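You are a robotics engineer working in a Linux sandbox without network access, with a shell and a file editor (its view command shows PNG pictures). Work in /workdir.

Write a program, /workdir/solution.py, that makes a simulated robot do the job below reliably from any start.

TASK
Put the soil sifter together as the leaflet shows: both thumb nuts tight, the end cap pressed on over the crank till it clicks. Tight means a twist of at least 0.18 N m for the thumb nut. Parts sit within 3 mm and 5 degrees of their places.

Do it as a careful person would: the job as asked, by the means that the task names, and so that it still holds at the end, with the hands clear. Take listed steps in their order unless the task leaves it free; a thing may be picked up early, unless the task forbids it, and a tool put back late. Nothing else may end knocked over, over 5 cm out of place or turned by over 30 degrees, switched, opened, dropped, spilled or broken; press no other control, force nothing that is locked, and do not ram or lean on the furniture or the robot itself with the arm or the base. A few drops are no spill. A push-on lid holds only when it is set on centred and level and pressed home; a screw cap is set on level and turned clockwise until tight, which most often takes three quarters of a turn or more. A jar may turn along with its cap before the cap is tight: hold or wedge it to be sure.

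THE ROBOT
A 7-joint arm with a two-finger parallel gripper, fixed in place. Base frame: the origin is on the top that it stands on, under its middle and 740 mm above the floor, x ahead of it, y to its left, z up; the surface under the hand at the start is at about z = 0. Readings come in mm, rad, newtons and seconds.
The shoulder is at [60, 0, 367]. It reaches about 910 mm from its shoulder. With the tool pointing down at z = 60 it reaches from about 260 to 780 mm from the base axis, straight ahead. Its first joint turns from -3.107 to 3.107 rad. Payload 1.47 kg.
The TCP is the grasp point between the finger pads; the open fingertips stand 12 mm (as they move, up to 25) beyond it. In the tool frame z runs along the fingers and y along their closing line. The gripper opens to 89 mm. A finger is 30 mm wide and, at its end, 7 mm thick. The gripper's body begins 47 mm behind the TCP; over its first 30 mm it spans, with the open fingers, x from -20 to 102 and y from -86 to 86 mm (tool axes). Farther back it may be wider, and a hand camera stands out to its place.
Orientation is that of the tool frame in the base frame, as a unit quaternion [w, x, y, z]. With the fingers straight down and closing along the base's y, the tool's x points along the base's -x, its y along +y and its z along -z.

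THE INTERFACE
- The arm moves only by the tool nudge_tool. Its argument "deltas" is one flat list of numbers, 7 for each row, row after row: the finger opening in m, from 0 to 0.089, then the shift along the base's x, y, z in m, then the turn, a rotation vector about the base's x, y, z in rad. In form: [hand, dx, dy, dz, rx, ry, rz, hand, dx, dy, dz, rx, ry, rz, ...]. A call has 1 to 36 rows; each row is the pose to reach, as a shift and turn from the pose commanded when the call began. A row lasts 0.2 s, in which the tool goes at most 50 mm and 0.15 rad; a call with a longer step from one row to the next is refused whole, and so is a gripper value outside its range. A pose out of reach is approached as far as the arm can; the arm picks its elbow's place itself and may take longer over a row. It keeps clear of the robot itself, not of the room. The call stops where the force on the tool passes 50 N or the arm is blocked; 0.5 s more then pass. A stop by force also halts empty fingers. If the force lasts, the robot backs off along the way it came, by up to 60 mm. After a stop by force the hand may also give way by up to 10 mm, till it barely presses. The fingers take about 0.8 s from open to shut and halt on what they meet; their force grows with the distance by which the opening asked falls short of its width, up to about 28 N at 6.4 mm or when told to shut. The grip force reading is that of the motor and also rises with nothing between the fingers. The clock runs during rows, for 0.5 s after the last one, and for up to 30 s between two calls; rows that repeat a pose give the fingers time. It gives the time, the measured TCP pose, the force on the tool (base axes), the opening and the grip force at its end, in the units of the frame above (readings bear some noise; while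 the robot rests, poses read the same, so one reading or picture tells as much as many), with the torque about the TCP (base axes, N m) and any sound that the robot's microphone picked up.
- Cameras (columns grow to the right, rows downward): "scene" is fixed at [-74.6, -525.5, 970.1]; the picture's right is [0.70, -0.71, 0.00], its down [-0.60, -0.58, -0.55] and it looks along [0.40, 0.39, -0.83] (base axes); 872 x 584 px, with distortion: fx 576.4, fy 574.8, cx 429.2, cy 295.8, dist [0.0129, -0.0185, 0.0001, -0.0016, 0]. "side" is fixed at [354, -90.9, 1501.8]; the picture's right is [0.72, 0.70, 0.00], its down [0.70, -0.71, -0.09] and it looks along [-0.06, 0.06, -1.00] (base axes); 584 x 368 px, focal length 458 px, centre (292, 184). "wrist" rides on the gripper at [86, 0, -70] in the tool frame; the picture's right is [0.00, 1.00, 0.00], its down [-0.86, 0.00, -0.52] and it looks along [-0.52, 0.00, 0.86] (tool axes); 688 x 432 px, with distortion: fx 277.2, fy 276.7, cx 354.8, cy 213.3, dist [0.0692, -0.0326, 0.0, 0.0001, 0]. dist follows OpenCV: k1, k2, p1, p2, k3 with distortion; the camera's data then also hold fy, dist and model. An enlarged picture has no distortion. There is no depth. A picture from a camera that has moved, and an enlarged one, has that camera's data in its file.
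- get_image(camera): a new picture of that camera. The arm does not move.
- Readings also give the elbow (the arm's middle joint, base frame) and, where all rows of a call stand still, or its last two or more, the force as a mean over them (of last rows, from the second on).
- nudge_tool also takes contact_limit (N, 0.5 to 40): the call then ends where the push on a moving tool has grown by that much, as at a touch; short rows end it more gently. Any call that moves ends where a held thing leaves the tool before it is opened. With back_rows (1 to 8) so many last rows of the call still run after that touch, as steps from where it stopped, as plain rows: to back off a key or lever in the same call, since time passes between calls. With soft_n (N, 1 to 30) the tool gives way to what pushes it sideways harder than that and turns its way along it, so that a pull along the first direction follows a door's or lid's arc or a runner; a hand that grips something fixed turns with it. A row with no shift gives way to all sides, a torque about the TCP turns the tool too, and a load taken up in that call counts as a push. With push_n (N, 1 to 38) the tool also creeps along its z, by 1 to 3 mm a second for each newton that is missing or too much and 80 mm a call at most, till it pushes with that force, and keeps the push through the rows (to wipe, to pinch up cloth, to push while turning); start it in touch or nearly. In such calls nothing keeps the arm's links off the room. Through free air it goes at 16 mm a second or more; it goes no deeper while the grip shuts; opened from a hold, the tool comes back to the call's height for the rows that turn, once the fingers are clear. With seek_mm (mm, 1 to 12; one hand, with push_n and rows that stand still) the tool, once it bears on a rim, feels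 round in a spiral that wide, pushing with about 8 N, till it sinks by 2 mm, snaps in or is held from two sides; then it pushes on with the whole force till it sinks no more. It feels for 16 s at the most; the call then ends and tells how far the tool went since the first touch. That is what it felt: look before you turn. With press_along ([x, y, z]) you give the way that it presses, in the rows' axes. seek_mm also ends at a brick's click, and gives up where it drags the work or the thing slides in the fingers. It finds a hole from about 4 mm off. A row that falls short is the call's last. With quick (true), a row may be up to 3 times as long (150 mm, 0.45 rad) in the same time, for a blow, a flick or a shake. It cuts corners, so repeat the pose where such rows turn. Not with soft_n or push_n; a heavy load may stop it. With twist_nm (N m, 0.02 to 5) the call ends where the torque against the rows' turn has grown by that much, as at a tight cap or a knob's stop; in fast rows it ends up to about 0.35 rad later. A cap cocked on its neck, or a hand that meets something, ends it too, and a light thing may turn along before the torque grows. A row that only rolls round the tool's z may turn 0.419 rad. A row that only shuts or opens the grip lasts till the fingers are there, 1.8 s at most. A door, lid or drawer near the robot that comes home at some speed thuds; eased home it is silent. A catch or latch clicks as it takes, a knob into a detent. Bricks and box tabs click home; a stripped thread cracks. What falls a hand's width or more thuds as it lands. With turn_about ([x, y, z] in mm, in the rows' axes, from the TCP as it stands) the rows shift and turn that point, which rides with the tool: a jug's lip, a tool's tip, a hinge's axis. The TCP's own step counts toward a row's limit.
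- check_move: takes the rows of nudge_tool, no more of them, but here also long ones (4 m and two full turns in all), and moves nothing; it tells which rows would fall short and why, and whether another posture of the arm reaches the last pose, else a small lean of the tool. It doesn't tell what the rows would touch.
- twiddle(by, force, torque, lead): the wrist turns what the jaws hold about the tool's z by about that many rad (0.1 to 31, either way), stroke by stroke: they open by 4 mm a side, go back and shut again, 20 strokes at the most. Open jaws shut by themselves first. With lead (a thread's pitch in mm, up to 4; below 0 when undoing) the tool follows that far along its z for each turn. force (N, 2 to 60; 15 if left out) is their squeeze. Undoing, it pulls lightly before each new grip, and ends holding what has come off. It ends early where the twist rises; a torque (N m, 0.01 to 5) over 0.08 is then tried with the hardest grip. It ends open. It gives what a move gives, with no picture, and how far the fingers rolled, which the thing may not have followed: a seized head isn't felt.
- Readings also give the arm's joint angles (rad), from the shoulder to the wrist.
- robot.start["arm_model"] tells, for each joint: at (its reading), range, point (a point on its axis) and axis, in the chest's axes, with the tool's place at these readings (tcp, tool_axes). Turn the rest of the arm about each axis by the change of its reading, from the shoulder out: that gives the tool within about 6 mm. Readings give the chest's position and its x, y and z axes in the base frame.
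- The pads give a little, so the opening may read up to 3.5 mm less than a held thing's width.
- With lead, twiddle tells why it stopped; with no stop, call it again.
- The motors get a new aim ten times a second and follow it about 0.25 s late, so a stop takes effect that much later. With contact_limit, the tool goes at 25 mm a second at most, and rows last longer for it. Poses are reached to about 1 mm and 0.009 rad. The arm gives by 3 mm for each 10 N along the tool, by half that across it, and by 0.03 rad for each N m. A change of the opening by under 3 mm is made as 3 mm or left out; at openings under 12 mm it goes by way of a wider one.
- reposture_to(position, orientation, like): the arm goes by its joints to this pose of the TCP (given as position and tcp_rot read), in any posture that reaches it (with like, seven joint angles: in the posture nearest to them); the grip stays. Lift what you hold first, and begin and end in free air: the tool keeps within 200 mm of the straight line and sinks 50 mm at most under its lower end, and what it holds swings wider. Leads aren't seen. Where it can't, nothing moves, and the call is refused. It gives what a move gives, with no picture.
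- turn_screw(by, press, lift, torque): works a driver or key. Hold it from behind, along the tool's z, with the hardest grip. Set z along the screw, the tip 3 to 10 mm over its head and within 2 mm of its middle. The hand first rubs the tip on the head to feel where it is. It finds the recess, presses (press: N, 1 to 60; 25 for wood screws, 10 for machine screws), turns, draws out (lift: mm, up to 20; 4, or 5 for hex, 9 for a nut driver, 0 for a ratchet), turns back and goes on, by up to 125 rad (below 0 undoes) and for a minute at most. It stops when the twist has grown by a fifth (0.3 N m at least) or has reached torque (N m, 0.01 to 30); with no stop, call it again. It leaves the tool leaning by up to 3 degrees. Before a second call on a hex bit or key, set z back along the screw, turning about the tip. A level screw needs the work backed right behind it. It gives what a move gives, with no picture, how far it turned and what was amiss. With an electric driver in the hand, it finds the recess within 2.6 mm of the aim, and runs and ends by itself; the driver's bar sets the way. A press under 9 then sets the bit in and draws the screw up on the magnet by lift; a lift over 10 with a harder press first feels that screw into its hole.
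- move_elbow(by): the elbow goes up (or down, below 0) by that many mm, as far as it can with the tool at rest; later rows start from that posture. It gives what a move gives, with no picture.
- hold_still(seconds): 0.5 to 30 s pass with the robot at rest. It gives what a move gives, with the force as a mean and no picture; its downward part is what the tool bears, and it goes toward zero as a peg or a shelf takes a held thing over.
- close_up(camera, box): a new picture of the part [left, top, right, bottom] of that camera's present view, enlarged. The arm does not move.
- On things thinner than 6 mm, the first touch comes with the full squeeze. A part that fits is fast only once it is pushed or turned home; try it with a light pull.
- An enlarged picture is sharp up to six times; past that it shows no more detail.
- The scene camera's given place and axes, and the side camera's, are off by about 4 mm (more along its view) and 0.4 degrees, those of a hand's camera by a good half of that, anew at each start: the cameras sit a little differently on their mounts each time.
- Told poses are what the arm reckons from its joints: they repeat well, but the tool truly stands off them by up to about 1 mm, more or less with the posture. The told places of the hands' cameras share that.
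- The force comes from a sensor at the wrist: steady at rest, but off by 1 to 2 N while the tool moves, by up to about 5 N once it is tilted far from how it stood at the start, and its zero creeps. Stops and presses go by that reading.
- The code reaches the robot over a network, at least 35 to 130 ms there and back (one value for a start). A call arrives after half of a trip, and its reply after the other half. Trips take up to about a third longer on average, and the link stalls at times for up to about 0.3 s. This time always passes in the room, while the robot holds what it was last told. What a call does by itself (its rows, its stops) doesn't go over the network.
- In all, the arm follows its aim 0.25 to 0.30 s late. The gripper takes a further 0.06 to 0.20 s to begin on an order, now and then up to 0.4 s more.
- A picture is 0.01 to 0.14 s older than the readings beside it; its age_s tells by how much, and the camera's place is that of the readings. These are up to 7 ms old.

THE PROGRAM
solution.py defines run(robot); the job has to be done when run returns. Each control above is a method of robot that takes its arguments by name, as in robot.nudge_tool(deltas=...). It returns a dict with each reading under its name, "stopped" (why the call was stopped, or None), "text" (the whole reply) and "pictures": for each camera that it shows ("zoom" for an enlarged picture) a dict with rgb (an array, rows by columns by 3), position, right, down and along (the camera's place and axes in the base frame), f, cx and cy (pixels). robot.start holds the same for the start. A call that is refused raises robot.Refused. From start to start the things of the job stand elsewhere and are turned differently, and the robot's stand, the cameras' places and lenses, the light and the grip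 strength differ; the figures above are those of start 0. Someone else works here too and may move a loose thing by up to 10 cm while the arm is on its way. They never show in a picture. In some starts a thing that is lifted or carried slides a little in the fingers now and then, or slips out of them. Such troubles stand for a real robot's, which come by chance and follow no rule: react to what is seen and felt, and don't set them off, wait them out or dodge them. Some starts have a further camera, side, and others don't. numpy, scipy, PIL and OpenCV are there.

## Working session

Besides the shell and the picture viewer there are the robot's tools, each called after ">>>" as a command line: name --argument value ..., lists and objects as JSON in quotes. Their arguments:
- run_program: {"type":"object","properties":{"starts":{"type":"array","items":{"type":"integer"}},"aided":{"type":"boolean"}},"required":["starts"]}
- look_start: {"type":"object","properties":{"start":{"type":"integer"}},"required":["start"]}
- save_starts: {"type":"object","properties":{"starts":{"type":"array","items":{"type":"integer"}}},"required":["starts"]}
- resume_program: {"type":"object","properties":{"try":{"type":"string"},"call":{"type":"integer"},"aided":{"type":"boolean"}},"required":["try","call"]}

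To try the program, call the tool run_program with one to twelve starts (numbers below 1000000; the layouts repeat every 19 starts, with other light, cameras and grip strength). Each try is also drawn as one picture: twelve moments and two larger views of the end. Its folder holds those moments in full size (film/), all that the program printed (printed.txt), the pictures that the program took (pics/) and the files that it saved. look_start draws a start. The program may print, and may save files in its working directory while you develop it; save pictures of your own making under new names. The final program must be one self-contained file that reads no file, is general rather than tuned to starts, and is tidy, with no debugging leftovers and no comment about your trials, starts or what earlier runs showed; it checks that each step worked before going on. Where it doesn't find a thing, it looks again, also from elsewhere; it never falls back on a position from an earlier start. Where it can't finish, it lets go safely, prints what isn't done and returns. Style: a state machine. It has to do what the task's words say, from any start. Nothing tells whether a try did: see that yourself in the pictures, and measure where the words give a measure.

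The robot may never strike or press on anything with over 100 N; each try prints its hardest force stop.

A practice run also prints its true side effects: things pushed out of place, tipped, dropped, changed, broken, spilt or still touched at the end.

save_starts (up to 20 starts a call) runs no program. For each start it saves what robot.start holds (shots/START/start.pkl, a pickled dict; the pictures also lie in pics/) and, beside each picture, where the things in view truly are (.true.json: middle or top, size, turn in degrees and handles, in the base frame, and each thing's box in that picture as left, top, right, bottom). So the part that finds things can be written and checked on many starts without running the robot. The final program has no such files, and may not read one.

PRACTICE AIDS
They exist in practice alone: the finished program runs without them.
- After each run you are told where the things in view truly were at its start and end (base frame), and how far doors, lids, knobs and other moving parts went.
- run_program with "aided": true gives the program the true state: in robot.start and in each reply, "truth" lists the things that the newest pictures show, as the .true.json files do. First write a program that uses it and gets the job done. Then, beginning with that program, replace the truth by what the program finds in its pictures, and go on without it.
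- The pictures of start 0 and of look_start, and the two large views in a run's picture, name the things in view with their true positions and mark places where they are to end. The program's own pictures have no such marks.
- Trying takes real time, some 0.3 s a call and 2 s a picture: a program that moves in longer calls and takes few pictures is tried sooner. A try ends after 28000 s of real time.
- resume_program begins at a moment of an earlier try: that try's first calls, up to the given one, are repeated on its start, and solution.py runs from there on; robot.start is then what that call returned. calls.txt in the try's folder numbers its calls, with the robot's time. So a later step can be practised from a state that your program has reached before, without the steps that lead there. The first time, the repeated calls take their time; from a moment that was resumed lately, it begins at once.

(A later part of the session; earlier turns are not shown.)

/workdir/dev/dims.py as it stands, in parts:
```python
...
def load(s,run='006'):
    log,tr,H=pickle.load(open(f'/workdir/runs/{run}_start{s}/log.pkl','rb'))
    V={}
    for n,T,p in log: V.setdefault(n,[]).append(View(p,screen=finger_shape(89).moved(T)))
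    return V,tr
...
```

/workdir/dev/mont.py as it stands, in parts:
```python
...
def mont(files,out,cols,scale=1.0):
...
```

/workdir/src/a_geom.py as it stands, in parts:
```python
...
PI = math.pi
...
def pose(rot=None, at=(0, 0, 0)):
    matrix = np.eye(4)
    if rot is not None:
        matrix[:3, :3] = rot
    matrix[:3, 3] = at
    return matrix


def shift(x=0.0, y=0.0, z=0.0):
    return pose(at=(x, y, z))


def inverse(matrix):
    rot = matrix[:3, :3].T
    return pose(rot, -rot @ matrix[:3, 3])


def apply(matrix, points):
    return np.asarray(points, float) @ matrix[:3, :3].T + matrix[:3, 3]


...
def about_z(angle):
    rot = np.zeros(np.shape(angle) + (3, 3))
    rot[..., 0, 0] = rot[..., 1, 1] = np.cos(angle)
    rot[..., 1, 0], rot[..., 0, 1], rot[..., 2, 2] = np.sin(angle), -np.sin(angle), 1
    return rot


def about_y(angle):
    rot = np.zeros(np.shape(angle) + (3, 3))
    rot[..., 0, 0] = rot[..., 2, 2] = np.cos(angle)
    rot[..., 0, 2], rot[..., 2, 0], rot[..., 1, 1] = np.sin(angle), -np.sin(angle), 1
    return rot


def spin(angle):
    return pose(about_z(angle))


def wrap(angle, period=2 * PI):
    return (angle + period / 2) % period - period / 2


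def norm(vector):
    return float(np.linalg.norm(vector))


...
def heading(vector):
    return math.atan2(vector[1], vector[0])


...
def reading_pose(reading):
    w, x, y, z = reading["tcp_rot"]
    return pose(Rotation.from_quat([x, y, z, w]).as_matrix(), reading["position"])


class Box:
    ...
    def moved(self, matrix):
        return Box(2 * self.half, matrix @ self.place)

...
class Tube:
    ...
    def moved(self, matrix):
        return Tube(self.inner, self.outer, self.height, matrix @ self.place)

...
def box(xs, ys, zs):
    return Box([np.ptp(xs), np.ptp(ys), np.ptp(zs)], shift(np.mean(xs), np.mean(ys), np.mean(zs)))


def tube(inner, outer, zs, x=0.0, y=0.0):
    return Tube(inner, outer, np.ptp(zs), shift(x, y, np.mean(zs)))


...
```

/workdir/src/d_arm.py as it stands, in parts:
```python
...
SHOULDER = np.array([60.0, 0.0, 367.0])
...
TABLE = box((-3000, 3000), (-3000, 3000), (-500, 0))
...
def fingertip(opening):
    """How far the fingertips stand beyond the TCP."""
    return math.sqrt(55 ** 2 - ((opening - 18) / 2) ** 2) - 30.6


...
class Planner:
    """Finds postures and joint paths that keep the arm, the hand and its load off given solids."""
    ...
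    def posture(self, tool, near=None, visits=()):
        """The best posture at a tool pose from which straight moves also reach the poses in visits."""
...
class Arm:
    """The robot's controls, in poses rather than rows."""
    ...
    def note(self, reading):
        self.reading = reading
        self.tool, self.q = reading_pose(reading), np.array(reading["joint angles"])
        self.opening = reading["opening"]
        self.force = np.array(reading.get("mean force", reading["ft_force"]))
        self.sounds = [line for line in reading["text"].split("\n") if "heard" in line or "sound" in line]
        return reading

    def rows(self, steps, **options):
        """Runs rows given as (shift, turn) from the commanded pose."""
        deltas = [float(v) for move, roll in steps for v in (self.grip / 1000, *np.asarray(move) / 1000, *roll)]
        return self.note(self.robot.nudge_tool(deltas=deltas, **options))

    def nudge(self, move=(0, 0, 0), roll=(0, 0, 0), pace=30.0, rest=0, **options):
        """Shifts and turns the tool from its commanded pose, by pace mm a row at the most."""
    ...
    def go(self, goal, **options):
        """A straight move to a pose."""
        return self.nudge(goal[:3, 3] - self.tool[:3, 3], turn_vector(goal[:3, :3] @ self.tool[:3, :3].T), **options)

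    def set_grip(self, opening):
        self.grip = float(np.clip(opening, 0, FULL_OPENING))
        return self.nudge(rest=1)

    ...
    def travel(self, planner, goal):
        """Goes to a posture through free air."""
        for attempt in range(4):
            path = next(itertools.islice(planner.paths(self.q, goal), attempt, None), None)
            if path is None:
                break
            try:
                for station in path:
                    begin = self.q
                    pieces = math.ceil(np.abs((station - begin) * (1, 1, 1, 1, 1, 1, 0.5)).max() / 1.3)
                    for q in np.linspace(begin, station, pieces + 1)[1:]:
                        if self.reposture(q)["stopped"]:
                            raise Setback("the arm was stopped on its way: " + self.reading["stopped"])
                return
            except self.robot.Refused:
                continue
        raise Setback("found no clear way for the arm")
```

```bash
cd /workdir && python3 dev/mont.py /tmp/a.png 6 0.33 runs/003_start0/pics/*zoom.png; ls runs/002_start0/pics; cat dev/mont.py
```

```text
000_scene.json
000_scene.png
000_side.json
000_side.png
000_wrist.json
000_wrist.png
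003_wrist.json
003_wrist.png
004_zoom.json
004_zoom.png
005_zoom.json
005_zoom.png
006_zoom.json
006_zoom.png
007_zoom.json
007_zoom.png
008_zoom.json
008_zoom.png
009_zoom.json
009_zoom.png
010_zoom.json
010_zoom.png
011_zoom.json
011_zoom.png
012_zoom.json
012_zoom.png
013_zoom.json
013_zoom.png
014_zoom.json
014_zoom.png
015_zoom.json
015_zoom.png
import sys,cv2,numpy as np
def mont(files,out,cols,scale=1.0):
    ims=[cv2.imread(f) if isinstance(f,str) else f for f in files]
    h=max(i.shape[0] for i in ims); w=max(i.shape[1] for i in ims)
    rows=(len(ims)+cols-1)//cols
    M=np.zeros((rows*h,cols*w,3),np.uint8)
    for k,i in enumerate(ims):
        y,x=(k//cols)*h,(k%cols)*w
        M[y:y+i.shape[0],x:x+i.shape[1]]=i
        if isinstance(files[k],str): cv2.putText(M,files[k].split('/')[-1][:-4],(x+4,y+16),0,0.55,(0,255,255),1,cv2.LINE_AA)
    if scale!=1: M=cv2.resize(M,None,fx=scale,fy=scale,interpolation=cv2.INTER_AREA)
    cv2.imwrite(out,M)
if __name__=='__main__':
    mont(sys.argv[4:],sys.argv[1],int(sys.argv[2]),float(sys.argv[3]))
```

View /tmp/a.png

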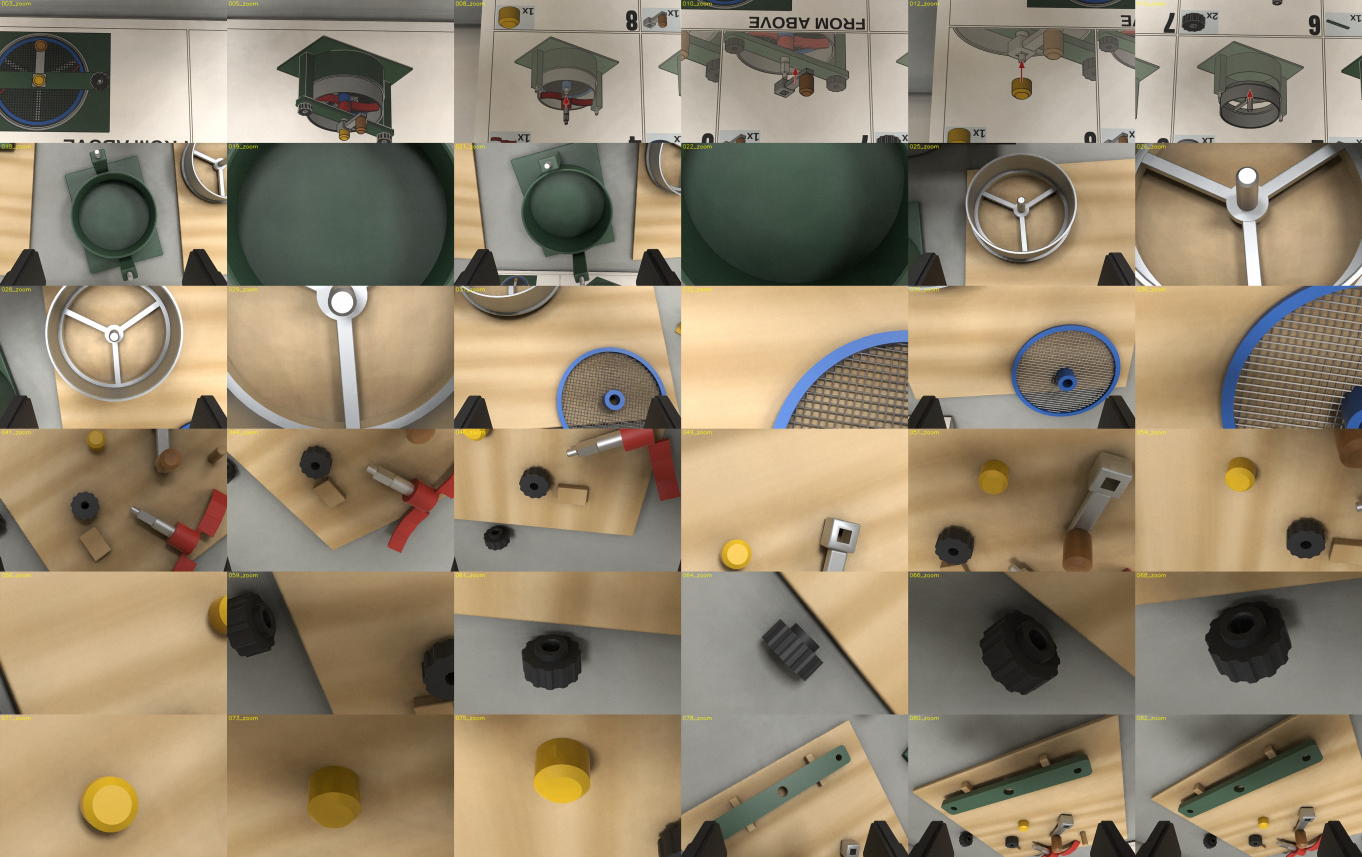

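```bash
cd /workdir && cat > dev/tr.py <<'E'
import json,glob,sys
def truth(s):
    out={}
    for f in glob.glob(f'/workdir/shots/{s}/pics/*.true.json'):
        for t in json.load(open(f))['things']: out[(t['name'],tuple(t['centre']))]=t
    return list(out.values())
if __name__=='__main__':
    for s in sys.argv[1:]:
        print('start',s)
        for t in sorted(truth(s),key=lambda t:t['name']): print('  ',t['name'],t['centre'],t['yaw'],t['tilt'])
E
python3 dev/tr.py 2 9 17 12 7; sed -n 1,40p runs/006_start5/printed.txt | cut -c1-300; ls runs/006_start5
```

```text
start 2
   blue mesh [399.0, 413.0, 19.0] -97.0 0
   crank [370.0, -382.0, 30.0] 138.0 8
   green bridge [190.0, -238.0, 26.0] -92.0 0
   left sifter parts board [291.0, 401.0, 5.0] -91.0 0
   red paddle [289.0, -136.0, 52.0] -180.0 0
   sifter drum [218.0, 341.0, 35.0] -91.0 0
   sifter leaflet [590.0, 80.0, 133.0] -90.0 0
   sifter stand [289.0, 89.0, 68.0] 81.0 0
   thumb nut [332.0, -253.0, 17.0] -33.0 0
   thumb nut [383.0, -203.0, 17.0] 10.0 0
   yellow end cap [447.0, -239.0, 17.0] 102.0 0
start 9
   blue mesh [392.0, 476.0, 19.0] -90.0 0
   crank [403.0, -309.0, 33.0] 116.0 0
   green bridge [176.0, -210.0, 26.0] -89.0 0
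   red paddle [435.0, -192.0, 52.0] 166.0 0
   right sifter parts board [296.0, -207.0, 19.0] -89.0 0
   sifter drum [238.0, 342.0, 35.0] -90.0 0
   sifter leaflet [590.0, 80.0, 133.0] -90.0 0
   sifter stand [341.0, 81.0, 68.0] 158.0 0
   thumb nut [291.0, -131.0, 17.0] 159.0 0
   thumb nut [315.0, -288.0, 17.0] 49.0 0
   yellow end cap [298.0, -221.0, 17.0] -142.0 0
start 17
   blue mesh [464.0, 220.0, 19.0] 12.0 0
   crank [349.0, -485.0, 30.0] 150.0 8
   green bridge [200.0, -425.0, 26.0] -90.0 0
   red paddle [364.0, -372.0, 52.0] 58.0 0
   right sifter parts board [320.0, -425.0, 19.0] -90.0 0
   sifter drum [248.0, 123.0, 35.0] -90.0 0
   sifter leaflet [590.0, -120.0, 133.0] -90.0 0
   sifter stand [309.0, -111.0, 68.0] 32.0 0
   thumb nut [280.0, -335.0, 17.0] -90.0 0
   thumb nut [475.0, -377.0, 17.0] -59.0 0
   yellow end cap [279.0, -539.0, 17.0] -139.0 0
start 12
   blue mesh [428.0, 242.0, 19.0] -174.0 0
   crank [348.0, -484.0, 30.0] -80.0 8
   green bridge [185.0, -372.0, 26.0] -93.0 0
   red paddle [394.0, -319.0, 53.0] -93.0 0
   right sifter parts board [305.0, -379.0, 19.0] -93.0 0
   sifter drum [238.0, 177.0, 35.0] -91.0 0
   sifter leaflet [590.0, -70.0, 133.0] -90.0 0
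   sifter stand [332.0, -76.0, 68.0] 150.0 0
   thumb nut [320.0, -344.0, 17.0] -47.0 0
   thumb nut [294.0, -394.0, 17.0] 175.0 0
   yellow end cap [492.0, -499.0, 8.0] -160.0 180
start 7
   blue mesh [460.0, 230.0, 18.0] -118.0 7
   crank [324.0, -487.0, 30.0] -173.0 8
   green bridge [179.0, -407.0, 26.0] -92.0 0
   left sifter parts board [293.0, 173.0, 5.0] -89.0 0
   red paddle [406.0, -412.0, 52.0] -16.0 0
   sifter drum [222.0, 111.0, 35.0] -89.0 0
   sifter leaflet [593.0, -139.0, 133.0] -91.0 0
   sifter stand [335.0, -116.0, 68.0] 83.0 0
   thumb nut [311.0, -410.0, 17.0] 176.0 0
   thumb nut [443.0, -567.0, 17.0] -4.0 0
   yellow end cap [285.0, -542.0, 17.0] -34.0 0
noview sifter drum 0.6733295105567164
noview sifter drum -1.0266704894432834
found no clear way for the arm
noview thumb nut -0.8952347035902244
noview thumb nut 0.8047652964097756
calls.txt
film
film.png
log.pkl
pics
printed.txt
solution.py
```

```bash
cd /workdir && cat > dev/ex6.py <<'E'

DOWNR=np.diag([1.,-1,-1])
def room_solids(L):
    front=L@pose(about_y(0.52),(-96,0,0))
    return [TABLE,box((0,120),(-212,212),(-20,308)).moved(front),box((110,400),(-3000,3000),(0,2000)).moved(L),box((-2000,400),(-900,-630),(0,2000)).moved(L),tube(0,130,(0,600),12,555).moved(L)]
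def wview(robot,arm):
    w=robot.start['pictures']['wrist']; C=pose(np.stack([w['right'],w['down'],w['along']],1),w['position'])
    return inverse(reading_pose(robot.start))@C
def zoom(robot,arm,P,k):
    w=robot.start['pictures']['wrist']; C=arm.tool@wview(robot,arm); d=apply(inverse(C),P); x,y=d[:2]/d[2]; r2=x*x+y*y; s=1+w['dist'][0]*r2+w['dist'][1]*r2*r2
    u,v=w['f']*x*s+w['cx'],w['fy']*y*s+w['cy']; a,b=344/k,216/k
    u=min(max(u,a),688-a); v=min(max(v,b),432-b)
    return robot.close_up(camera='wrist',box=[float(u-a),float(v-b),float(u+a),float(v+b)])
MID={'sifter stand':(0,0,68),'sifter drum':(0,0,26),'blue mesh':(0,0,10),'red paddle':(0,0,43),'green bridge':(0,0,5),'crank':(28,0,24),'yellow end cap':(0,0,8),'thumb nut':(0,0,8)}
def tpose(t):
    R=about_z(math.radians(t['yaw']))@about_y(math.radians(t['tilt'])); return pose(R,np.array(t['centre'])-R@MID[t['name']])
def run(robot):
    import pickle,time
    np.set_printoptions(precision=2,suppress=True,linewidth=200)
    arm=Arm(robot); tr={}; log=[]
    def upd(r):
        new={}
        for t in r.get('truth',[]): new.setdefault(t['name'],[]).append(t)
        for k,v in new.items():
            if k!='thumb nut' or len(v)==2 or k not in tr: tr[k]=v
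    upd(robot.start)
    def say(tag):
        r=arm.reading; print(tag,'t',r['t'],'pos',arm.tool[:3,3],'F',arm.force,'T',r['wrist_torque'],'open',r['opening'],r['grasp_force'],'stop',r['stopped'],{k:v for k,v in r.items() if k not in('text','t','position','tcp_rot','ft_force','mean force','wrist_torque','opening','grasp_force','joint angles','elbow','truth','pictures','stopped','chest position','chest axes') and 'joints allow' not in k})
    def pic(tag,P,k,name):
        r=zoom(robot,arm,P,k); upd(r); log.append((tag,arm.tool.copy(),arm.opening,r['pictures']['zoom'],r.get('truth')))
        print('  pic',tag,[(t['centre'],t['yaw'],t['tilt']) for t in r.get('truth',[]) if t['name']==name]); pickle.dump(log,open('log.pkl','wb'))
    st=tr['sifter stand'][0]; S=tpose(st)
    L=pose(about_z(0),(590,st['centre'][1],0))
    solids=room_solids(L)+[tube(0,135,(0,140),*st['centre'][:2]),box((-2000,2000),(-2000,2000),(0,60))]
    pl=Planner(solids); pl2=Planner(room_solids(L))
    def goto(T,visits=()):
        q=pl2.posture(T,arm.q,visits)
        arm.travel(pl,q)
    def best_yaw(T,period):
        az=heading(T[:3,3]-SHOULDER); return min((T@spin(k*period) for k in range(int(round(2*PI/period)))),key=lambda A:abs(wrap(heading(A[:3,0])-az)))
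    def do(name,idx,h,width,period,target,seat,tperiod):
        pic(name+' far',tpose(tr[name][idx])[:3,3],1.0,name)
        P=tpose(tr[name][idx]); G=pose(DOWNR,(0,0,h+fingertip(width)))
        T=best_yaw(P@G,period); G=inverse(P)@T
        goto(shift(z=130)@T,[T]); arm.set_grip(width+22); pic(name+' above',P[:3,3],2,name)
        arm.go(T,pace=25); say('at grasp'); arm.set_grip(0); say('closed')
        arm.nudge((0,0,220),rest=3); say('lifted'); pic(name+' held',arm.tool[:3,3],1.5,name)
        A=target@shift(z=seat)
        az=heading(A[:3,3]-SHOULDER)
        A=min((A@spin(k*tperiod) for k in range(int(round(2*PI/tperiod)))),key=lambda A:abs(wrap(heading((A@G)[:3,0])-az)))
        T=A@G
        goto(shift(z=110)@T,[T]); pic(name+' hover',T[:3,3],1.0,name)
        return T
    def down(z0,z1,limit=8):
        arm.nudge((0,0,-z0),pace=20,rest=3); say('near'); pic('near',arm.tool[:3,3],1.3,'')
        arm.nudge((0,0,-z1),pace=4,contact_limit=limit); say('touch')
    def leave(name,w):
        arm.set_grip(w); say('opened'); arm.nudge((0,0,110)); pic(name+' placed',S[:3,3]+(0,0,110),1.3,name)
    def seek():
        arm.rows([((0,0,0),(0,0,0))]*3,push_n=12,seek_mm=4); say('seek'); print(arm.reading['text'])
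    try:
        T=do('sifter drum',0,17,12,PI/12,S,62,2*PI/3); down(90,35); seek(); leave('sifter drum',35)
        T=do('blue mesh',0,6.5,24,PI/2,S,76,PI/2); down(65,60); seek(); leave('blue mesh',45)
        T=do('red paddle',0,60,9,PI/2,S,83,PI); down(85,45); seek(); leave('red paddle',35)
        T=do('green bridge',0,-2,28,PI,S,118,PI); down(50,75); seek(); leave('green bridge',50)
        T=do('thumb nut',0,2,29,PI/6,S@shift(94.3),128,PI/6); down(90,35); 
        r=robot.twiddle(by=12,force=20,torque=0.25,lead=1.25); arm.note(r); say('twiddle'); print(r['text']); pic('nut',arm.tool[:3,3],2,'thumb nut')
    except Exception as e:
        import traceback; traceback.print_exc()
E
cat src/a_geom.py src/d_arm.py dev/ex6.py > solution.py
```

```text
(no output)
```

>>> run_program --starts '[17]' --aided true

```text
start 17: the program ran to its end; ended at 38 s after 20 calls; force stops 0; side effects: none; picture: runs/007_start17/film.png
truly, at the start (base frame, mm): sifter stand middle [309.0, -111.0, 68.0], turned 32.0 degrees; sifter drum middle [248.0, 123.0, 35.0], turned -90.0 degrees; blue mesh middle [464.0, 220.0, 19.0], turned 12.0 degrees; red paddle middle [364.0, -372.0, 52.0], turned 58.0 degrees; green bridge middle [200.0, -425.0, 26.0], turned -90.0 degrees; crank middle [349.0, -485.0, 30.0], turned 150.0 degrees; thumb nut middle [280.0, -335.0, 17.0], turned -90.0 degrees; thumb nut middle [475.0, -377.0, 17.0], turned -59.0 degrees; yellow end cap middle [279.0, -539.0, 17.0], turned -139.0 degrees; sifter leaflet middle [590.0, -120.0, 133.0], turned -90.0 degrees; right sifter parts board middle [320.0, -425.0, 19.0], turned -90.0 degrees
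truly, at the end (base frame, mm): sifter stand middle [310.0, -111.0, 68.0], turned 32.0 degrees; sifter drum middle [250.0, 123.0, 35.0], turned -91.0 degrees; blue mesh middle [464.0, 220.0, 19.0], turned 12.0 degrees; red paddle middle [364.0, -372.0, 52.0], turned 58.0 degrees; green bridge middle [200.0, -425.0, 26.0], turned -90.0 degrees; crank middle [349.0, -485.0, 30.0], turned 150.0 degrees; thumb nut middle [280.0, -335.0, 17.0], turned -90.0 degrees; thumb nut middle [475.0, -377.0, 17.0], turned -59.0 degrees; sifter leaflet middle [590.0, -120.0, 133.0], turned -90.0 degrees; left sifter parts board middle [320.0, 185.0, 5.0], turned -90.0 degrees; right sifter parts board middle [320.0, -425.0, 19.0], turned -90.0 degrees
0.09] T [-0.01, 0.04, 0.07] open 12.1 28.0 stop None {}
lifted t 11.6 pos [247.7 123.1 253.5] F [-0.1  0.1  0.1] T [-0.03, -0.01, 0.0] open 0.0 21.1 stop stopped in row 8: the held thing left the tool; the commanded pose is now the measured one {'heard': 'thud', 'stopped in row 8': 'the held thing left the tool; the commanded pose is now the measured one'}
  pic sifter drum held [([250.0, 123.0, 35.0], -91.0, 0)]
  pic sifter drum hover [([250.0, 123.0, 35.0], -91.0, 0)]
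near t 19.6 pos [ 308.8 -111.   123.2] F [ 0.21  0.13 -0.12] T [-0.05, 0.01, -0.01] open 0.0 21.3 stop None {}
  pic near []
touch t 22.1 pos [ 308.6 -111.2   88.7] F [0.  0.3 0. ] T [-0.04, 0.0, -0.01] open 0.0 21.7 stop None {}
seek t 34.6 pos [ 300.3 -110.9   33.8] F [-0.37  0.4   5.96] T [-0.06, 0.04, -0.01] open 0.0 21.5 stop stopped in row 3: it sank and bears again, or is held from two sides; the commanded pose is now the measured one {'the tool went since the first touch': [-9.6, 0.2, -35.9], 'stopped in row 3': 'it sank and bears again, or is held from two sides; the commanded pose is now the measured one'}
t: 34.6
position: [300.3, -110.9, 33.8]
tcp_rot: [-0.009, 0.951, 0.305, 0.056]
ft_force: [-1.1, 0.5, 2.9]
mean force: [-0.37, 0.4, 5.96]
wrist_torque: [-0.06, 0.04, -0.01]
opening: 0.0
grasp_force: 21.5
joint angles: [-0.876, 0.367, 0.389, 2.946, 0.199, -0.211, -1.332]
elbow: [172.0, -103.0, 622.9]
joints allow a turn about the tool's z of: [5.76, -3.142]
the tool went since the first touch: [-9.6, 0.2, -35.9]
chest position: [-0.0, 0.1, 366.9]
chest axes: [[1.0, 0.0, 0.0], [0.0, 1.0, 0.0], [0.0, 0.0, 1.0]]
stopped in row 3: it sank and bears again, or is held from two sides; the commanded pose is now the measured one
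opened t 36.0 pos [ 300.5 -111.4   34.3] F [ 0.2  -0.31  1.71] T [-0.11, -0.02, -0.01] open 34.7 0.1 stop None {}
  pic sifter drum placed [([250.0, 123.0, 35.0], -91.0, 0)]
  pic blue mesh far [([464.0, 220.0, 19.0], 12.0, 0)]
Traceback (most recent call last):
  File "solution.py", line 521, in run
    T=do('blue mesh',0,6.5,24,PI/2,S,76,PI/2); down(65,60); seek(); leave('blue mesh',45)
  File "solution.py", line 503, in do
    goto(shift(z=130)@T,[T]); arm.set_grip(width+22); pic(name+' above',P[:3,3],2,name)
    ~~~~^^^^^^^^^^^^^^^^^^^^
  File "solution.py", line 496, in goto
    arm.travel(pl,q)
    ~~~~~~~~~~^^^^^^
  File "solution.py", line 458, in travel
    raise Setback("found no clear way for the arm")
<run_path>.Setback: found no clear way for the arm
```

```bash
cd /workdir && head -12 runs/007_start17/printed.txt | cut -c1-400; cat runs/007_start17/calls.txt | cut -c1-200
```

```text
  pic sifter drum far [([248.0, 123.0, 35.0], -90.0, 0)]
  pic sifter drum above [([248.0, 123.0, 35.0], -90.0, 0)]
at grasp t 8.2 pos [248.1 123.   49.9] F [0.1 0.4 0. ] T [-0.06, 0.01, 0.0] open 33.9 0.1 stop None {}
closed t 9.6 pos [248.  123.1  49.9] F [0.04 0.16 0.09] T [-0.01, 0.04, 0.07] open 12.1 28.0 stop None {}
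lifted t 11.6 pos [247.7 123.1 253.5] F [-0.1  0.1  0.1] T [-0.03, -0.01, 0.0] open 0.0 21.1 stop stopped in row 8: the held thing left the tool; the commanded pose is now the measured one {'heard': 'thud', 'stopped in row 8': 'the held thing left the tool; the commanded pose is now the measured one'}
  pic sifter drum held [([250.0, 123.0, 35.0], -91.0, 0)]
  pic sifter drum hover [([250.0, 123.0, 35.0], -91.0, 0)]
near t 19.6 pos [ 308.8 -111.   123.2] F [ 0.21  0.13 -0.12] T [-0.05, 0.01, -0.01] open 0.0 21.3 stop None {}
  pic near []
touch t 22.1 pos [ 308.6 -111.2   88.7] F [0.  0.3 0. ] T [-0.04, 0.0, -0.01] open 0.0 21.7 stop None {}
seek t 34.6 pos [ 300.3 -110.9   33.8] F [-0.37  0.4   5.96] T [-0.06, 0.04, -0.01] open 0.0 21.5 stop stopped in row 3: it sank and bears again, or is held from two sides; the commanded pose is now the measured one {'the tool went since the first touch': [-9.6, 0.2, -35.9], 'stopped in row 3': 'it sank and bears again, or is held from two sides; the commanded pose is now the measured one'}
t: 34.6
1 0.1 s close_up
2 2.4 s reposture_to
3 4.5 s reposture_to
4 6.2 s nudge_tool
5 6.2 s close_up
6 8.2 s nudge_tool
7 9.6 s nudge_tool
8 11.6 s nudge_tool
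9 11.7 s close_up
10 14.5 s reposture_to
11 17.3 s reposture_to
12 17.3 s close_up
13 19.6 s nudge_tool
14 19.6 s close_up
15 22.1 s nudge_tool
16 34.6 s nudge_tool
17 36.0 s nudge_tool
18 37.5 s nudge_tool
19 37.6 s close_up
20 37.7 s close_up
```

View /workdir/runs/007_start17/film.png

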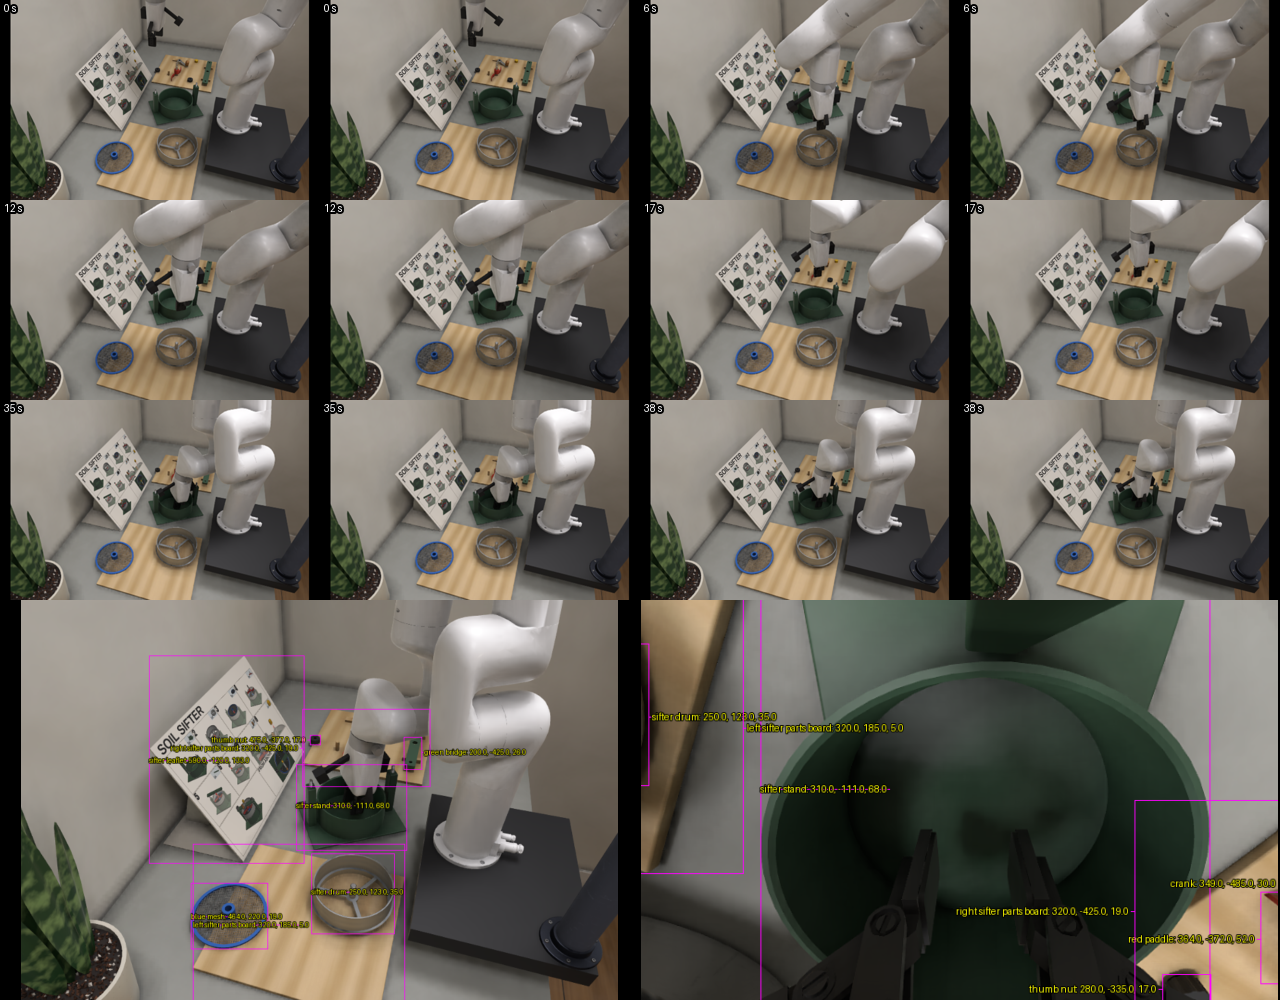

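```bash
cd /workdir && python3 - <<'E'
s=open('dev/ex6.py').read()
old=s[s.index("        pic(name+' far'"):s.index("        A=target@shift(z=seat)")]
new='''        for attempt in range(4):
            pic(name+' far',tpose(tr[name][idx])[:3,3],1.0,name)
            P=tpose(tr[name][idx]); G=pose(DOWNR,(0,0,h+fingertip(width)))
            T=best_yaw(P@G,period); G=inverse(P)@T
            goto(shift(z=130)@T,[T]); arm.set_grip(width+22); pic(name+' above',P[:3,3],2,name)
            P=tpose(min(tr[name],key=lambda t:norm(np.array(t['centre'])-P[:3,3]))); T=P@G
            arm.go(T,pace=25); say('at grasp'); arm.set_grip(0); say('closed')
            arm.nudge((0,0,30),pace=10,rest=3); say('lifted30')
            arm.nudge((0,0,170),pace=20,rest=3); say('lifted'); pic(name+' held',arm.tool[:3,3],1.5,name)
            if arm.opening>width-4: break
'''
s=s.replace(old,new)
s=s.replace("arm.rows([((0,0,0),(0,0,0))]*3,push_n=12,seek_mm=4); say('seek'); print(arm.reading['text'])","pass")
open('dev/ex6.py','w').write(s)
E
cat src/a_geom.py src/d_arm.py dev/ex6.py > solution.py
```

```text
(no output)
```

>>> run_program --starts '[17,9]' --aided true

```text
start 17: the program ran to its end; ended at 22 s after 17 calls; force stops 0; side effects: cs drum is still touched; picture: runs/008_start17/film.png
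truly, at the start (base frame, mm): sifter stand middle [309.0, -111.0, 68.0], turned 32.0 degrees; sifter drum middle [248.0, 123.0, 35.0], turned -90.0 degrees; blue mesh middle [464.0, 220.0, 19.0], turned 12.0 degrees; red paddle middle [364.0, -372.0, 52.0], turned 58.0 degrees; green bridge middle [200.0, -425.0, 26.0], turned -90.0 degrees; crank middle [349.0, -485.0, 30.0], turned 150.0 degrees; thumb nut middle [280.0, -335.0, 17.0], turned -90.0 degrees; thumb nut middle [475.0, -377.0, 17.0], turned -59.0 degrees; yellow end cap middle [279.0, -539.0, 17.0], turned -139.0 degrees; sifter leaflet middle [590.0, -120.0, 133.0], turned -90.0 degrees; right sifter parts board middle [320.0, -425.0, 19.0], turned -90.0 degrees
truly, at the end (base frame, mm): sifter stand middle [309.0, -111.0, 68.0], turned 32.0 degrees; sifter drum middle [554.0, 183.0, 757.0], turned -74.0 degrees; blue mesh middle [464.0, 220.0, 19.0], turned 12.0 degrees; red paddle middle [364.0, -372.0, 52.0], turned 58.0 degrees; green bridge middle [200.0, -425.0, 26.0], turned -90.0 degrees; crank middle [349.0, -485.0, 30.0], turned 150.0 degrees; thumb nut middle [280.0, -335.0, 17.0], turned -90.0 degrees; thumb nut middle [475.0, -377.0, 17.0], turned -59.0 degrees; yellow end cap middle [279.0, -539.0, 17.0], turned -139.0 degrees
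  pic sifter drum far [([248.0, 123.0, 35.0], -90.0, 0)]
  pic sifter drum above [([248.0, 123.0, 35.0], -90.0, 0)]
at grasp t 8.2 pos [248.1 123.   49.9] F [0.1 0.4 0. ] T [-0.06, 0.01, 0.0] open 33.9 0.1 stop None {}
closed t 9.6 pos [248.  123.1  49.9] F [0.04 0.16 0.09] T [-0.01, 0.04, 0.07] open 12.1 28.0 stop None {}
lifted30 t 11.6 pos [247.8 122.7  80.1] F [-0.02  0.   -2.27] T [-0.03, -0.02, -0.01] open 12.1 27.3 stop None {}
lifted t 14.7 pos [247.5 123.2 250.5] F [-0.16  0.11 -2.12] T [-0.06, -0.02, -0.01] open 12.1 27.9 stop None {}
  pic sifter drum held [([248.0, 123.0, 235.0], -90.0, 0)]
Traceback (most recent call last):
  File "solution.py", line 524, in run
    T=do('sifter drum',0,17,12,PI/12,S,62,2*PI/3); down(90,35); seek(); leave('sifter drum',35)
  File "solution.py", line 514, in do
    goto(shift(z=110)@T,[T]); pic(name+' hover',T[:3,3],1.0,name)
    ~~~~^^^^^^^^^^^^^^^^^^^^
  File "solution.py", line 496, in goto
    arm.travel(pl,q)
    ~~~~~~~~~~^^^^^^
  File "solution.py", line 458, in travel
    raise Setback("found no clear way for the arm")
<run_path>.Setback: found no clear way for the arm

start 9: the program ran to its end; ended at 173 s after 99 calls; force stops 0; side effects: none; picture: runs/008_start9/film.png
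truly, at the start (base frame, mm): sifter stand middle [341.0, 81.0, 68.0], turned 158.0 degrees; sifter drum middle [238.0, 342.0, 35.0], turned -90.0 degrees; blue mesh middle [392.0, 476.0, 19.0], turned -90.0 degrees; red paddle middle [435.0, -192.0, 52.0], turned 166.0 degrees; green bridge middle [176.0, -210.0, 26.0], turned -89.0 degrees; crank middle [403.0, -309.0, 33.0], turned 116.0 degrees; thumb nut middle [291.0, -131.0, 17.0], turned 159.0 degrees; thumb nut middle [315.0, -288.0, 17.0], turned 49.0 degrees; yellow end cap middle [298.0, -221.0, 17.0], turned -142.0 degrees; sifter leaflet middle [590.0, 80.0, 133.0], turned -90.0 degrees; right sifter parts board middle [296.0, -207.0, 19.0], turned -89.0 degrees
truly, at the end (base frame, mm): sifter stand middle [341.0, 81.0, 68.0], turned 158.0 degrees; sifter drum middle [341.0, 81.0, 84.0], turned -82.0 degrees; blue mesh middle [342.0, 81.0, 81.0], turned 158.0 degrees; red paddle middle [341.0, 81.0, 121.0], turned 158.0 degrees; green bridge middle [340.0, 81.0, 123.0], turned -22.0 degrees; crank middle [403.0, -309.0, 33.0], turned 116.0 degrees; thumb nut middle [254.0, 117.0, 141.0], turned -109.0 degrees; thumb nut middle [315.0, -288.0, 17.0], turned 49.0 degrees; yellow end cap middle [298.0, -221.0, 17.0], turned -142.0 degrees; left sifter parts board middle [310.0, 404.0, 5.0], turned -90.0 degrees; sifter leaflet middle [590.0, 80.0, 133.0], turned -90.0 degrees; right sifter parts board middle [296.0, -207.0, 19.0], turned -89.0 degrees
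] F [-0.2 -0.1  0.2] T [0.01, -0.03, 0.0] open 49.5 0.0 stop None {}
closed t 106.7 pos [ 291.1 -131.3   34.5] F [-0.24 -0.13  0.23] T [0.01, -0.05, 0.0] open 0.0 20.7 stop None {}
lifted30 t 108.5 pos [ 291.  -130.8   64.4] F [-0.18  0.19  0.3 ] T [-0.03, 0.0, 0.0] open 0.0 20.0 stop None {}
lifted t 111.5 pos [ 291.  -131.2  234.8] F [-0.62 -0.08  0.44] T [0.04, -0.08, 0.0] open 0.0 20.7 stop None {}
  pic thumb nut held [([344.0, -181.0, 17.0], 158.0, 0), ([315.0, -288.0, 17.0], 49.0, 0)]
  pic thumb nut far [([344.0, -181.0, 17.0], 158.0, 0), ([315.0, -288.0, 17.0], 49.0, 0)]
  pic thumb nut above [([344.0, -181.0, 17.0], 158.0, 0), ([315.0, -288.0, 17.0], 49.0, 0)]
at grasp t 116.7 pos [ 344.4 -181.3   34.7] F [-0.3  0.   0.1] T [-0.01, -0.04, 0.0] open 50.7 0.1 stop None {}
closed t 118.1 pos [ 344.  -180.7   34.9] F [-0.18  0.08  0.32] T [0.0, -0.03, 0.0] open 28.8 27.8 stop None {}
lifted30 t 119.9 pos [ 344.  -180.6   64.7] F [-0.37 -0.16  0.11] T [0.02, -0.05, 0.0] open 28.8 27.2 stop None {}
lifted t 122.9 pos [ 343.7 -181.   235.3] F [-0.21  0.18  0.25] T [0.0, -0.01, 0.0] open 28.8 28.1 stop None {}
  pic thumb nut held [([344.0, -181.0, 217.0], 159.0, 0), ([315.0, -288.0, 17.0], 49.0, 0)]
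  pic thumb nut hover [([254.0, 116.0, 246.0], -142.0, 1), ([315.0, -288.0, 17.0], 49.0, 0)]
near t 130.4 pos [253.4 116.4 174.2] F [-0.1   0.07 -0.11] T [0.03, -0.03, 0.0] open 28.8 28.0 stop None {}
  pic near []
touch t 132.1 pos [253.9 116.5 161.1] F [-0.1 -0.3  0.9] T [0.03, -0.01, -0.01] open 28.8 27.7 stop stopped in row 5: the force on the tool changed by as much as was asked; the commanded pose now lies on the row's line, as far along as the tool got {'stopped in row 5': "the force on the tool changed by as much as was asked; the commanded pose now lies on the row's line, as far along as the tool got"}
twiddle t 172.8 pos [253.7 116.6 159.2] F [-0.55  0.29  0.31] T [-0.03, -0.09, 0.0] open 42.9 0.1 stop None {'fingers rolled': 12.008, 'strokes': 5}
t: 172.8
position: [253.7, 116.6, 159.2]
tcp_rot: [-0.001, -0.573, 0.82, 0.002]
ft_force: [-0.6, 0.2, 0.4]
mean force: [-0.55, 0.29, 0.31]
wrist_torque: [-0.03, -0.09, 0.0]
opening: 42.9
grasp_force: 0.1
joint angles: [0.279, -0.565, 0.37, 3.077, 0.34, 0.63, 2.238]
elbow: [-56.0, -14.0, 640.9]
chest position: [-0.1, -0.1, 366.9]
chest axes: [[1.0, 0.0, 0.0], [0.0, 1.0, 0.0], [0.0, 0.0, 1.0]]
fingers rolled: 12.008
strokes: 5
  pic nut [([254.0, 117.0, 141.0], -109.0, 0), ([315.0, -288.0, 17.0], 49.0, 0)]
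```

```bash
cd /workdir && cut -c1-170 runs/008_start9/printed.txt | head -75; cat runs/008_start17/calls.txt | tail -8
```

```text
  pic sifter drum far [([238.0, 342.0, 35.0], -90.0, 0)]
  pic sifter drum above [([238.0, 342.0, 35.0], -90.0, 0)]
at grasp t 7.5 pos [238.1 341.5  50.5] F [-0.4  0.   0.1] T [0.01, -0.07, -0.01] open 33.6 0.0 stop None {}
closed t 9.1 pos [237.8 341.5  50.3] F [-0.52  0.15  0.22] T [0.0, -0.05, -0.06] open 12.0 28.2 stop None {}
lifted30 t 10.9 pos [238.  341.9  80.4] F [-0.3  -0.1  -2.22] T [0.0, -0.04, 0.0] open 12.0 27.9 stop None {}
lifted t 13.9 pos [237.7 341.4 250.9] F [-0.18 -0.2  -2.12] T [0.01, -0.02, 0.0] open 12.0 28.2 stop None {}
  pic sifter drum held [([238.0, 342.0, 236.0], -90.0, 0)]
  pic sifter drum hover [([341.0, 81.0, 198.0], -82.0, 0)]
near t 19.7 pos [340.7  80.5 123.8] F [-0.23 -0.11 -2.31] T [0.03, -0.07, 0.0] open 12.0 28.4 stop None {}
  pic near []
touch t 22.0 pos [340.9  80.2  99.3] F [-0.3  0.1 -2.3] T [-0.03, -0.05, 0.0] open 12.0 28.0 stop stopped in row 8: the force on the tool changed by as much as was asked;
opened t 23.4 pos [340.9  80.2  99.3] F [-0.22 -0.04 -0.33] T [0.02, -0.04, 0.0] open 35.1 0.0 stop None {}
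  pic sifter drum placed [([341.0, 81.0, 84.0], -82.0, 0)]
  pic blue mesh far [([392.0, 476.0, 19.0], -90.0, 0)]
  pic blue mesh above [([392.0, 476.0, 19.0], -90.0, 0)]
at grasp t 34.8 pos [391.1 475.9  39.8] F [-0.5  0.1 -0.1] T [0.0, -0.08, 0.01] open 46.5 0.1 stop None {}
closed t 36.4 pos [391.2 476.1  40.4] F [-0.28  0.04  0.09] T [0.0, -0.03, 0.0] open 24.0 27.5 stop None {}
lifted30 t 38.2 pos [391.4 476.2  70.3] F [-0.37 -0.04 -0.29] T [-0.01, -0.06, 0.0] open 24.0 27.7 stop None {}
lifted t 41.2 pos [391.7 476.3 240.7] F [-0.27 -0.22 -0.22] T [0.01, -0.03, 0.0] open 24.0 28.3 stop None {}
  pic blue mesh held [([392.0, 477.0, 219.0], -90.0, 0)]
  pic blue mesh hover [([342.0, 80.0, 197.0], 158.0, 0)]
near t 47.2 pos [341.4  80.9 152.1] F [ 0.09  0.04 -0.58] T [0.0, -0.01, 0.0] open 24.0 27.7 stop None {}
  pic near []
touch t 50.9 pos [342.   80.8 101.7] F [-0.3 -0.1  0.4] T [-0.05, -0.02, 0.0] open 24.0 27.9 stop stopped in row 15: the force on the tool changed by as much as was asked
opened t 52.3 pos [342.   80.8 101.7] F [-0.3  -0.02  0.08] T [0.01, -0.05, 0.0] open 44.7 0.1 stop None {}
  pic blue mesh placed [([342.0, 81.0, 81.0], 158.0, 0)]
  pic red paddle far [([435.0, -192.0, 52.0], 166.0, 0)]
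  pic red paddle above [([435.0, -192.0, 52.0], 166.0, 0)]
at grasp t 60.0 pos [ 435.2 -191.3   92.2] F [-0.2 -0.4 -0.1] T [0.06, -0.01, 0.0] open 30.9 0.0 stop None {}
closed t 61.4 pos [ 434.8 -192.    92.5] F [-0.16 -0.24  0.54] T [0.0, -0.03, 0.0] open 8.7 27.5 stop None {}
lifted30 t 64.0 pos [ 435.6 -192.4  122.5] F [-0.17 -0.06 -0.67] T [0.0, -0.02, 0.01] open 8.7 27.7 stop None {}
lifted t 67.0 pos [ 435.4 -192.6  292.7] F [-0.15 -0.29 -0.35] T [0.06, 0.0, 0.0] open 8.7 28.1 stop None {}
  pic red paddle held [([435.0, -192.0, 252.0], 166.0, 0)]
  pic red paddle hover [([341.0, 82.0, 237.0], 158.0, 0)]
near t 71.2 pos [341.   80.6 192.8] F [-0.06 -0.34 -0.48] T [0.05, -0.04, 0.01] open 8.7 27.7 stop None {}
  pic near []
touch t 74.0 pos [342.1  80.8 161.3] F [-0.5 -0.4  0.9] T [0.03, -0.06, 0.01] open 8.7 27.8 stop stopped in row 11: the force on the tool changed by as much as was asked;
opened t 75.5 pos [340.7  81.  161.4] F [-0.25 -0.09  0.21] T [0.02, -0.03, 0.0] open 35.1 0.0 stop None {}
  pic red paddle placed [([342.0, 81.0, 121.0], 158.0, 0)]
  pic green bridge far [([176.0, -210.0, 26.0], -89.0, 0)]
  pic green bridge above [([176.0, -210.0, 26.0], -89.0, 0)]
at grasp t 82.6 pos [ 176.7 -210.4   42.5] F [-0.3 -0.1  0.3] T [0.01, -0.06, 0.01] open 50.1 0.1 stop None {}
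closed t 84.2 pos [ 176.2 -210.6   42.9] F [-0.35 -0.11  0.44] T [0.06, 0.04, 0.04] open 27.9 28.1 stop None {}
lifted30 t 86.0 pos [ 176.2 -210.3   73.4] F [-0.19 -0.15 -1.14] T [0.03, -0.03, 0.0] open 27.9 28.0 stop None {}
lifted t 89.0 pos [ 175.9 -210.5  243.2] F [-0.42  0.06 -0.98] T [0.01, -0.05, -0.01] open 27.9 27.6 stop None {}
  pic green bridge held [([176.0, -209.0, 226.0], -89.0, 0)]
  pic green bridge hover [([341.0, 82.0, 233.0], -22.0, 0)]
near t 92.8 pos [341.2  80.5 200.3] F [ 0.07 -0.15 -1.19] T [0.0, -0.02, 0.0] open 27.9 28.1 stop None {}
  pic near []
touch t 97.0 pos [341.9  80.9 140.1] F [-0.6 -0.4  0.2] T [0.01, -0.04, -0.02] open 27.9 27.5 stop stopped in row 18: the force on the tool changed by as much as was aske
opened t 98.4 pos [341.2  80.3 139.8] F [-0.33 -0.27  0.17] T [0.03, -0.04, 0.01] open 49.5 0.2 stop None {}
  pic green bridge placed [([341.0, 81.0, 123.0], -22.0, 0)]
  pic thumb nut far [([291.0, -131.0, 17.0], 159.0, 0), ([315.0, -288.0, 17.0], 49.0, 0)]
  pic thumb nut above [([291.0, -131.0, 17.0], 159.0, 0), ([315.0, -288.0, 17.0], 49.0, 0)]
at grasp t 104.7 pos [ 291.3 -131.2   34.9] F [-0.2 -0.1  0.2] T [0.01, -0.03, 0.0] open 49.5 0.0 stop None {}
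closed t 106.7 pos [ 291.1 -131.3   34.5] F [-0.24 -0.13  0.23] T [0.01, -0.05, 0.0] open 0.0 20.7 stop None {}
lifted30 t 108.5 pos [ 291.  -130.8   64.4] F [-0.18  0.19  0.3 ] T [-0.03, 0.0, 0.0] open 0.0 20.0 stop None {}
lifted t 111.5 pos [ 291.  -131.2  234.8] F [-0.62 -0.08  0.44] T [0.04, -0.08, 0.0] open 0.0 20.7 stop None {}
  pic thumb nut held [([344.0, -181.0, 17.0], 158.0, 0), ([315.0, -288.0, 17.0], 49.0, 0)]
  pic thumb nut far [([344.0, -181.0, 17.0], 158.0, 0), ([315.0, -288.0, 17.0], 49.0, 0)]
  pic thumb nut above [([344.0, -181.0, 17.0], 158.0, 0), ([315.0, -288.0, 17.0], 49.0, 0)]
at grasp t 116.7 pos [ 344.4 -181.3   34.7] F [-0.3  0.   0.1] T [-0.01, -0.04, 0.0] open 50.7 0.1 stop None {}
closed t 118.1 pos [ 344.  -180.7   34.9] F [-0.18  0.08  0.32] T [0.0, -0.03, 0.0] open 28.8 27.8 stop None {}
lifted30 t 119.9 pos [ 344.  -180.6   64.7] F [-0.37 -0.16  0.11] T [0.02, -0.05, 0.0] open 28.8 27.2 stop None {}
lifted t 122.9 pos [ 343.7 -181.   235.3] F [-0.21  0.18  0.25] T [0.0, -0.01, 0.0] open 28.8 28.1 stop None {}
  pic thumb nut held [([344.0, -181.0, 217.0], 159.0, 0), ([315.0, -288.0, 17.0], 49.0, 0)]
  pic thumb nut hover [([254.0, 116.0, 246.0], -142.0, 1), ([315.0, -288.0, 17.0], 49.0, 0)]
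near t 130.4 pos [253.4 116.4 174.2] F [-0.1   0.07 -0.11] T [0.03, -0.03, 0.0] open 28.8 28.0 stop None {}
  pic near []
touch t 132.1 pos [253.9 116.5 161.1] F [-0.1 -0.3  0.9] T [0.03, -0.01, -0.01] open 28.8 27.7 stop stopped in row 5: the force on the tool changed by as much as was aske
twiddle t 172.8 pos [253.7 116.6 159.2] F [-0.55  0.29  0.31] T [-0.03, -0.09, 0.0] open 42.9 0.1 stop None {'fingers rolled': 12.008, 'strokes': 5}
t: 172.8
position: [253.7, 116.6, 159.2]
tcp_rot: [-0.001, -0.573, 0.82, 0.002]
ft_force: [-0.6, 0.2, 0.4]
7 9.6 s nudge_tool
8 11.6 s nudge_tool
9 14.7 s nudge_tool
10 14.7 s close_up
11 16.3 s reposture_to
12 18.4 s reposture_to
13 20.6 s reposture_to
14 22.3 s reposture_to
```

```bash
cd /workdir && python3 - <<'E'
import pickle,sys,cv2
sys.path.insert(0,'dev')
from mont import mont
log=pickle.load(open('runs/008_start9/log.pkl','rb'))
ims=[]
for tag,T,o,p,tr in log:
    if 'far' in tag or 'above' in tag: continue
    im=p['rgb'][:,:,::-1].copy(); cv2.putText(im,tag,(5,25),0,0.9,(0,255,255),2); ims.append(im)
ims=ims[:16]+ims[-4:]
mont(ims,'/tmp/a.png',4,0.55)
E
```

```text
(no output)
```

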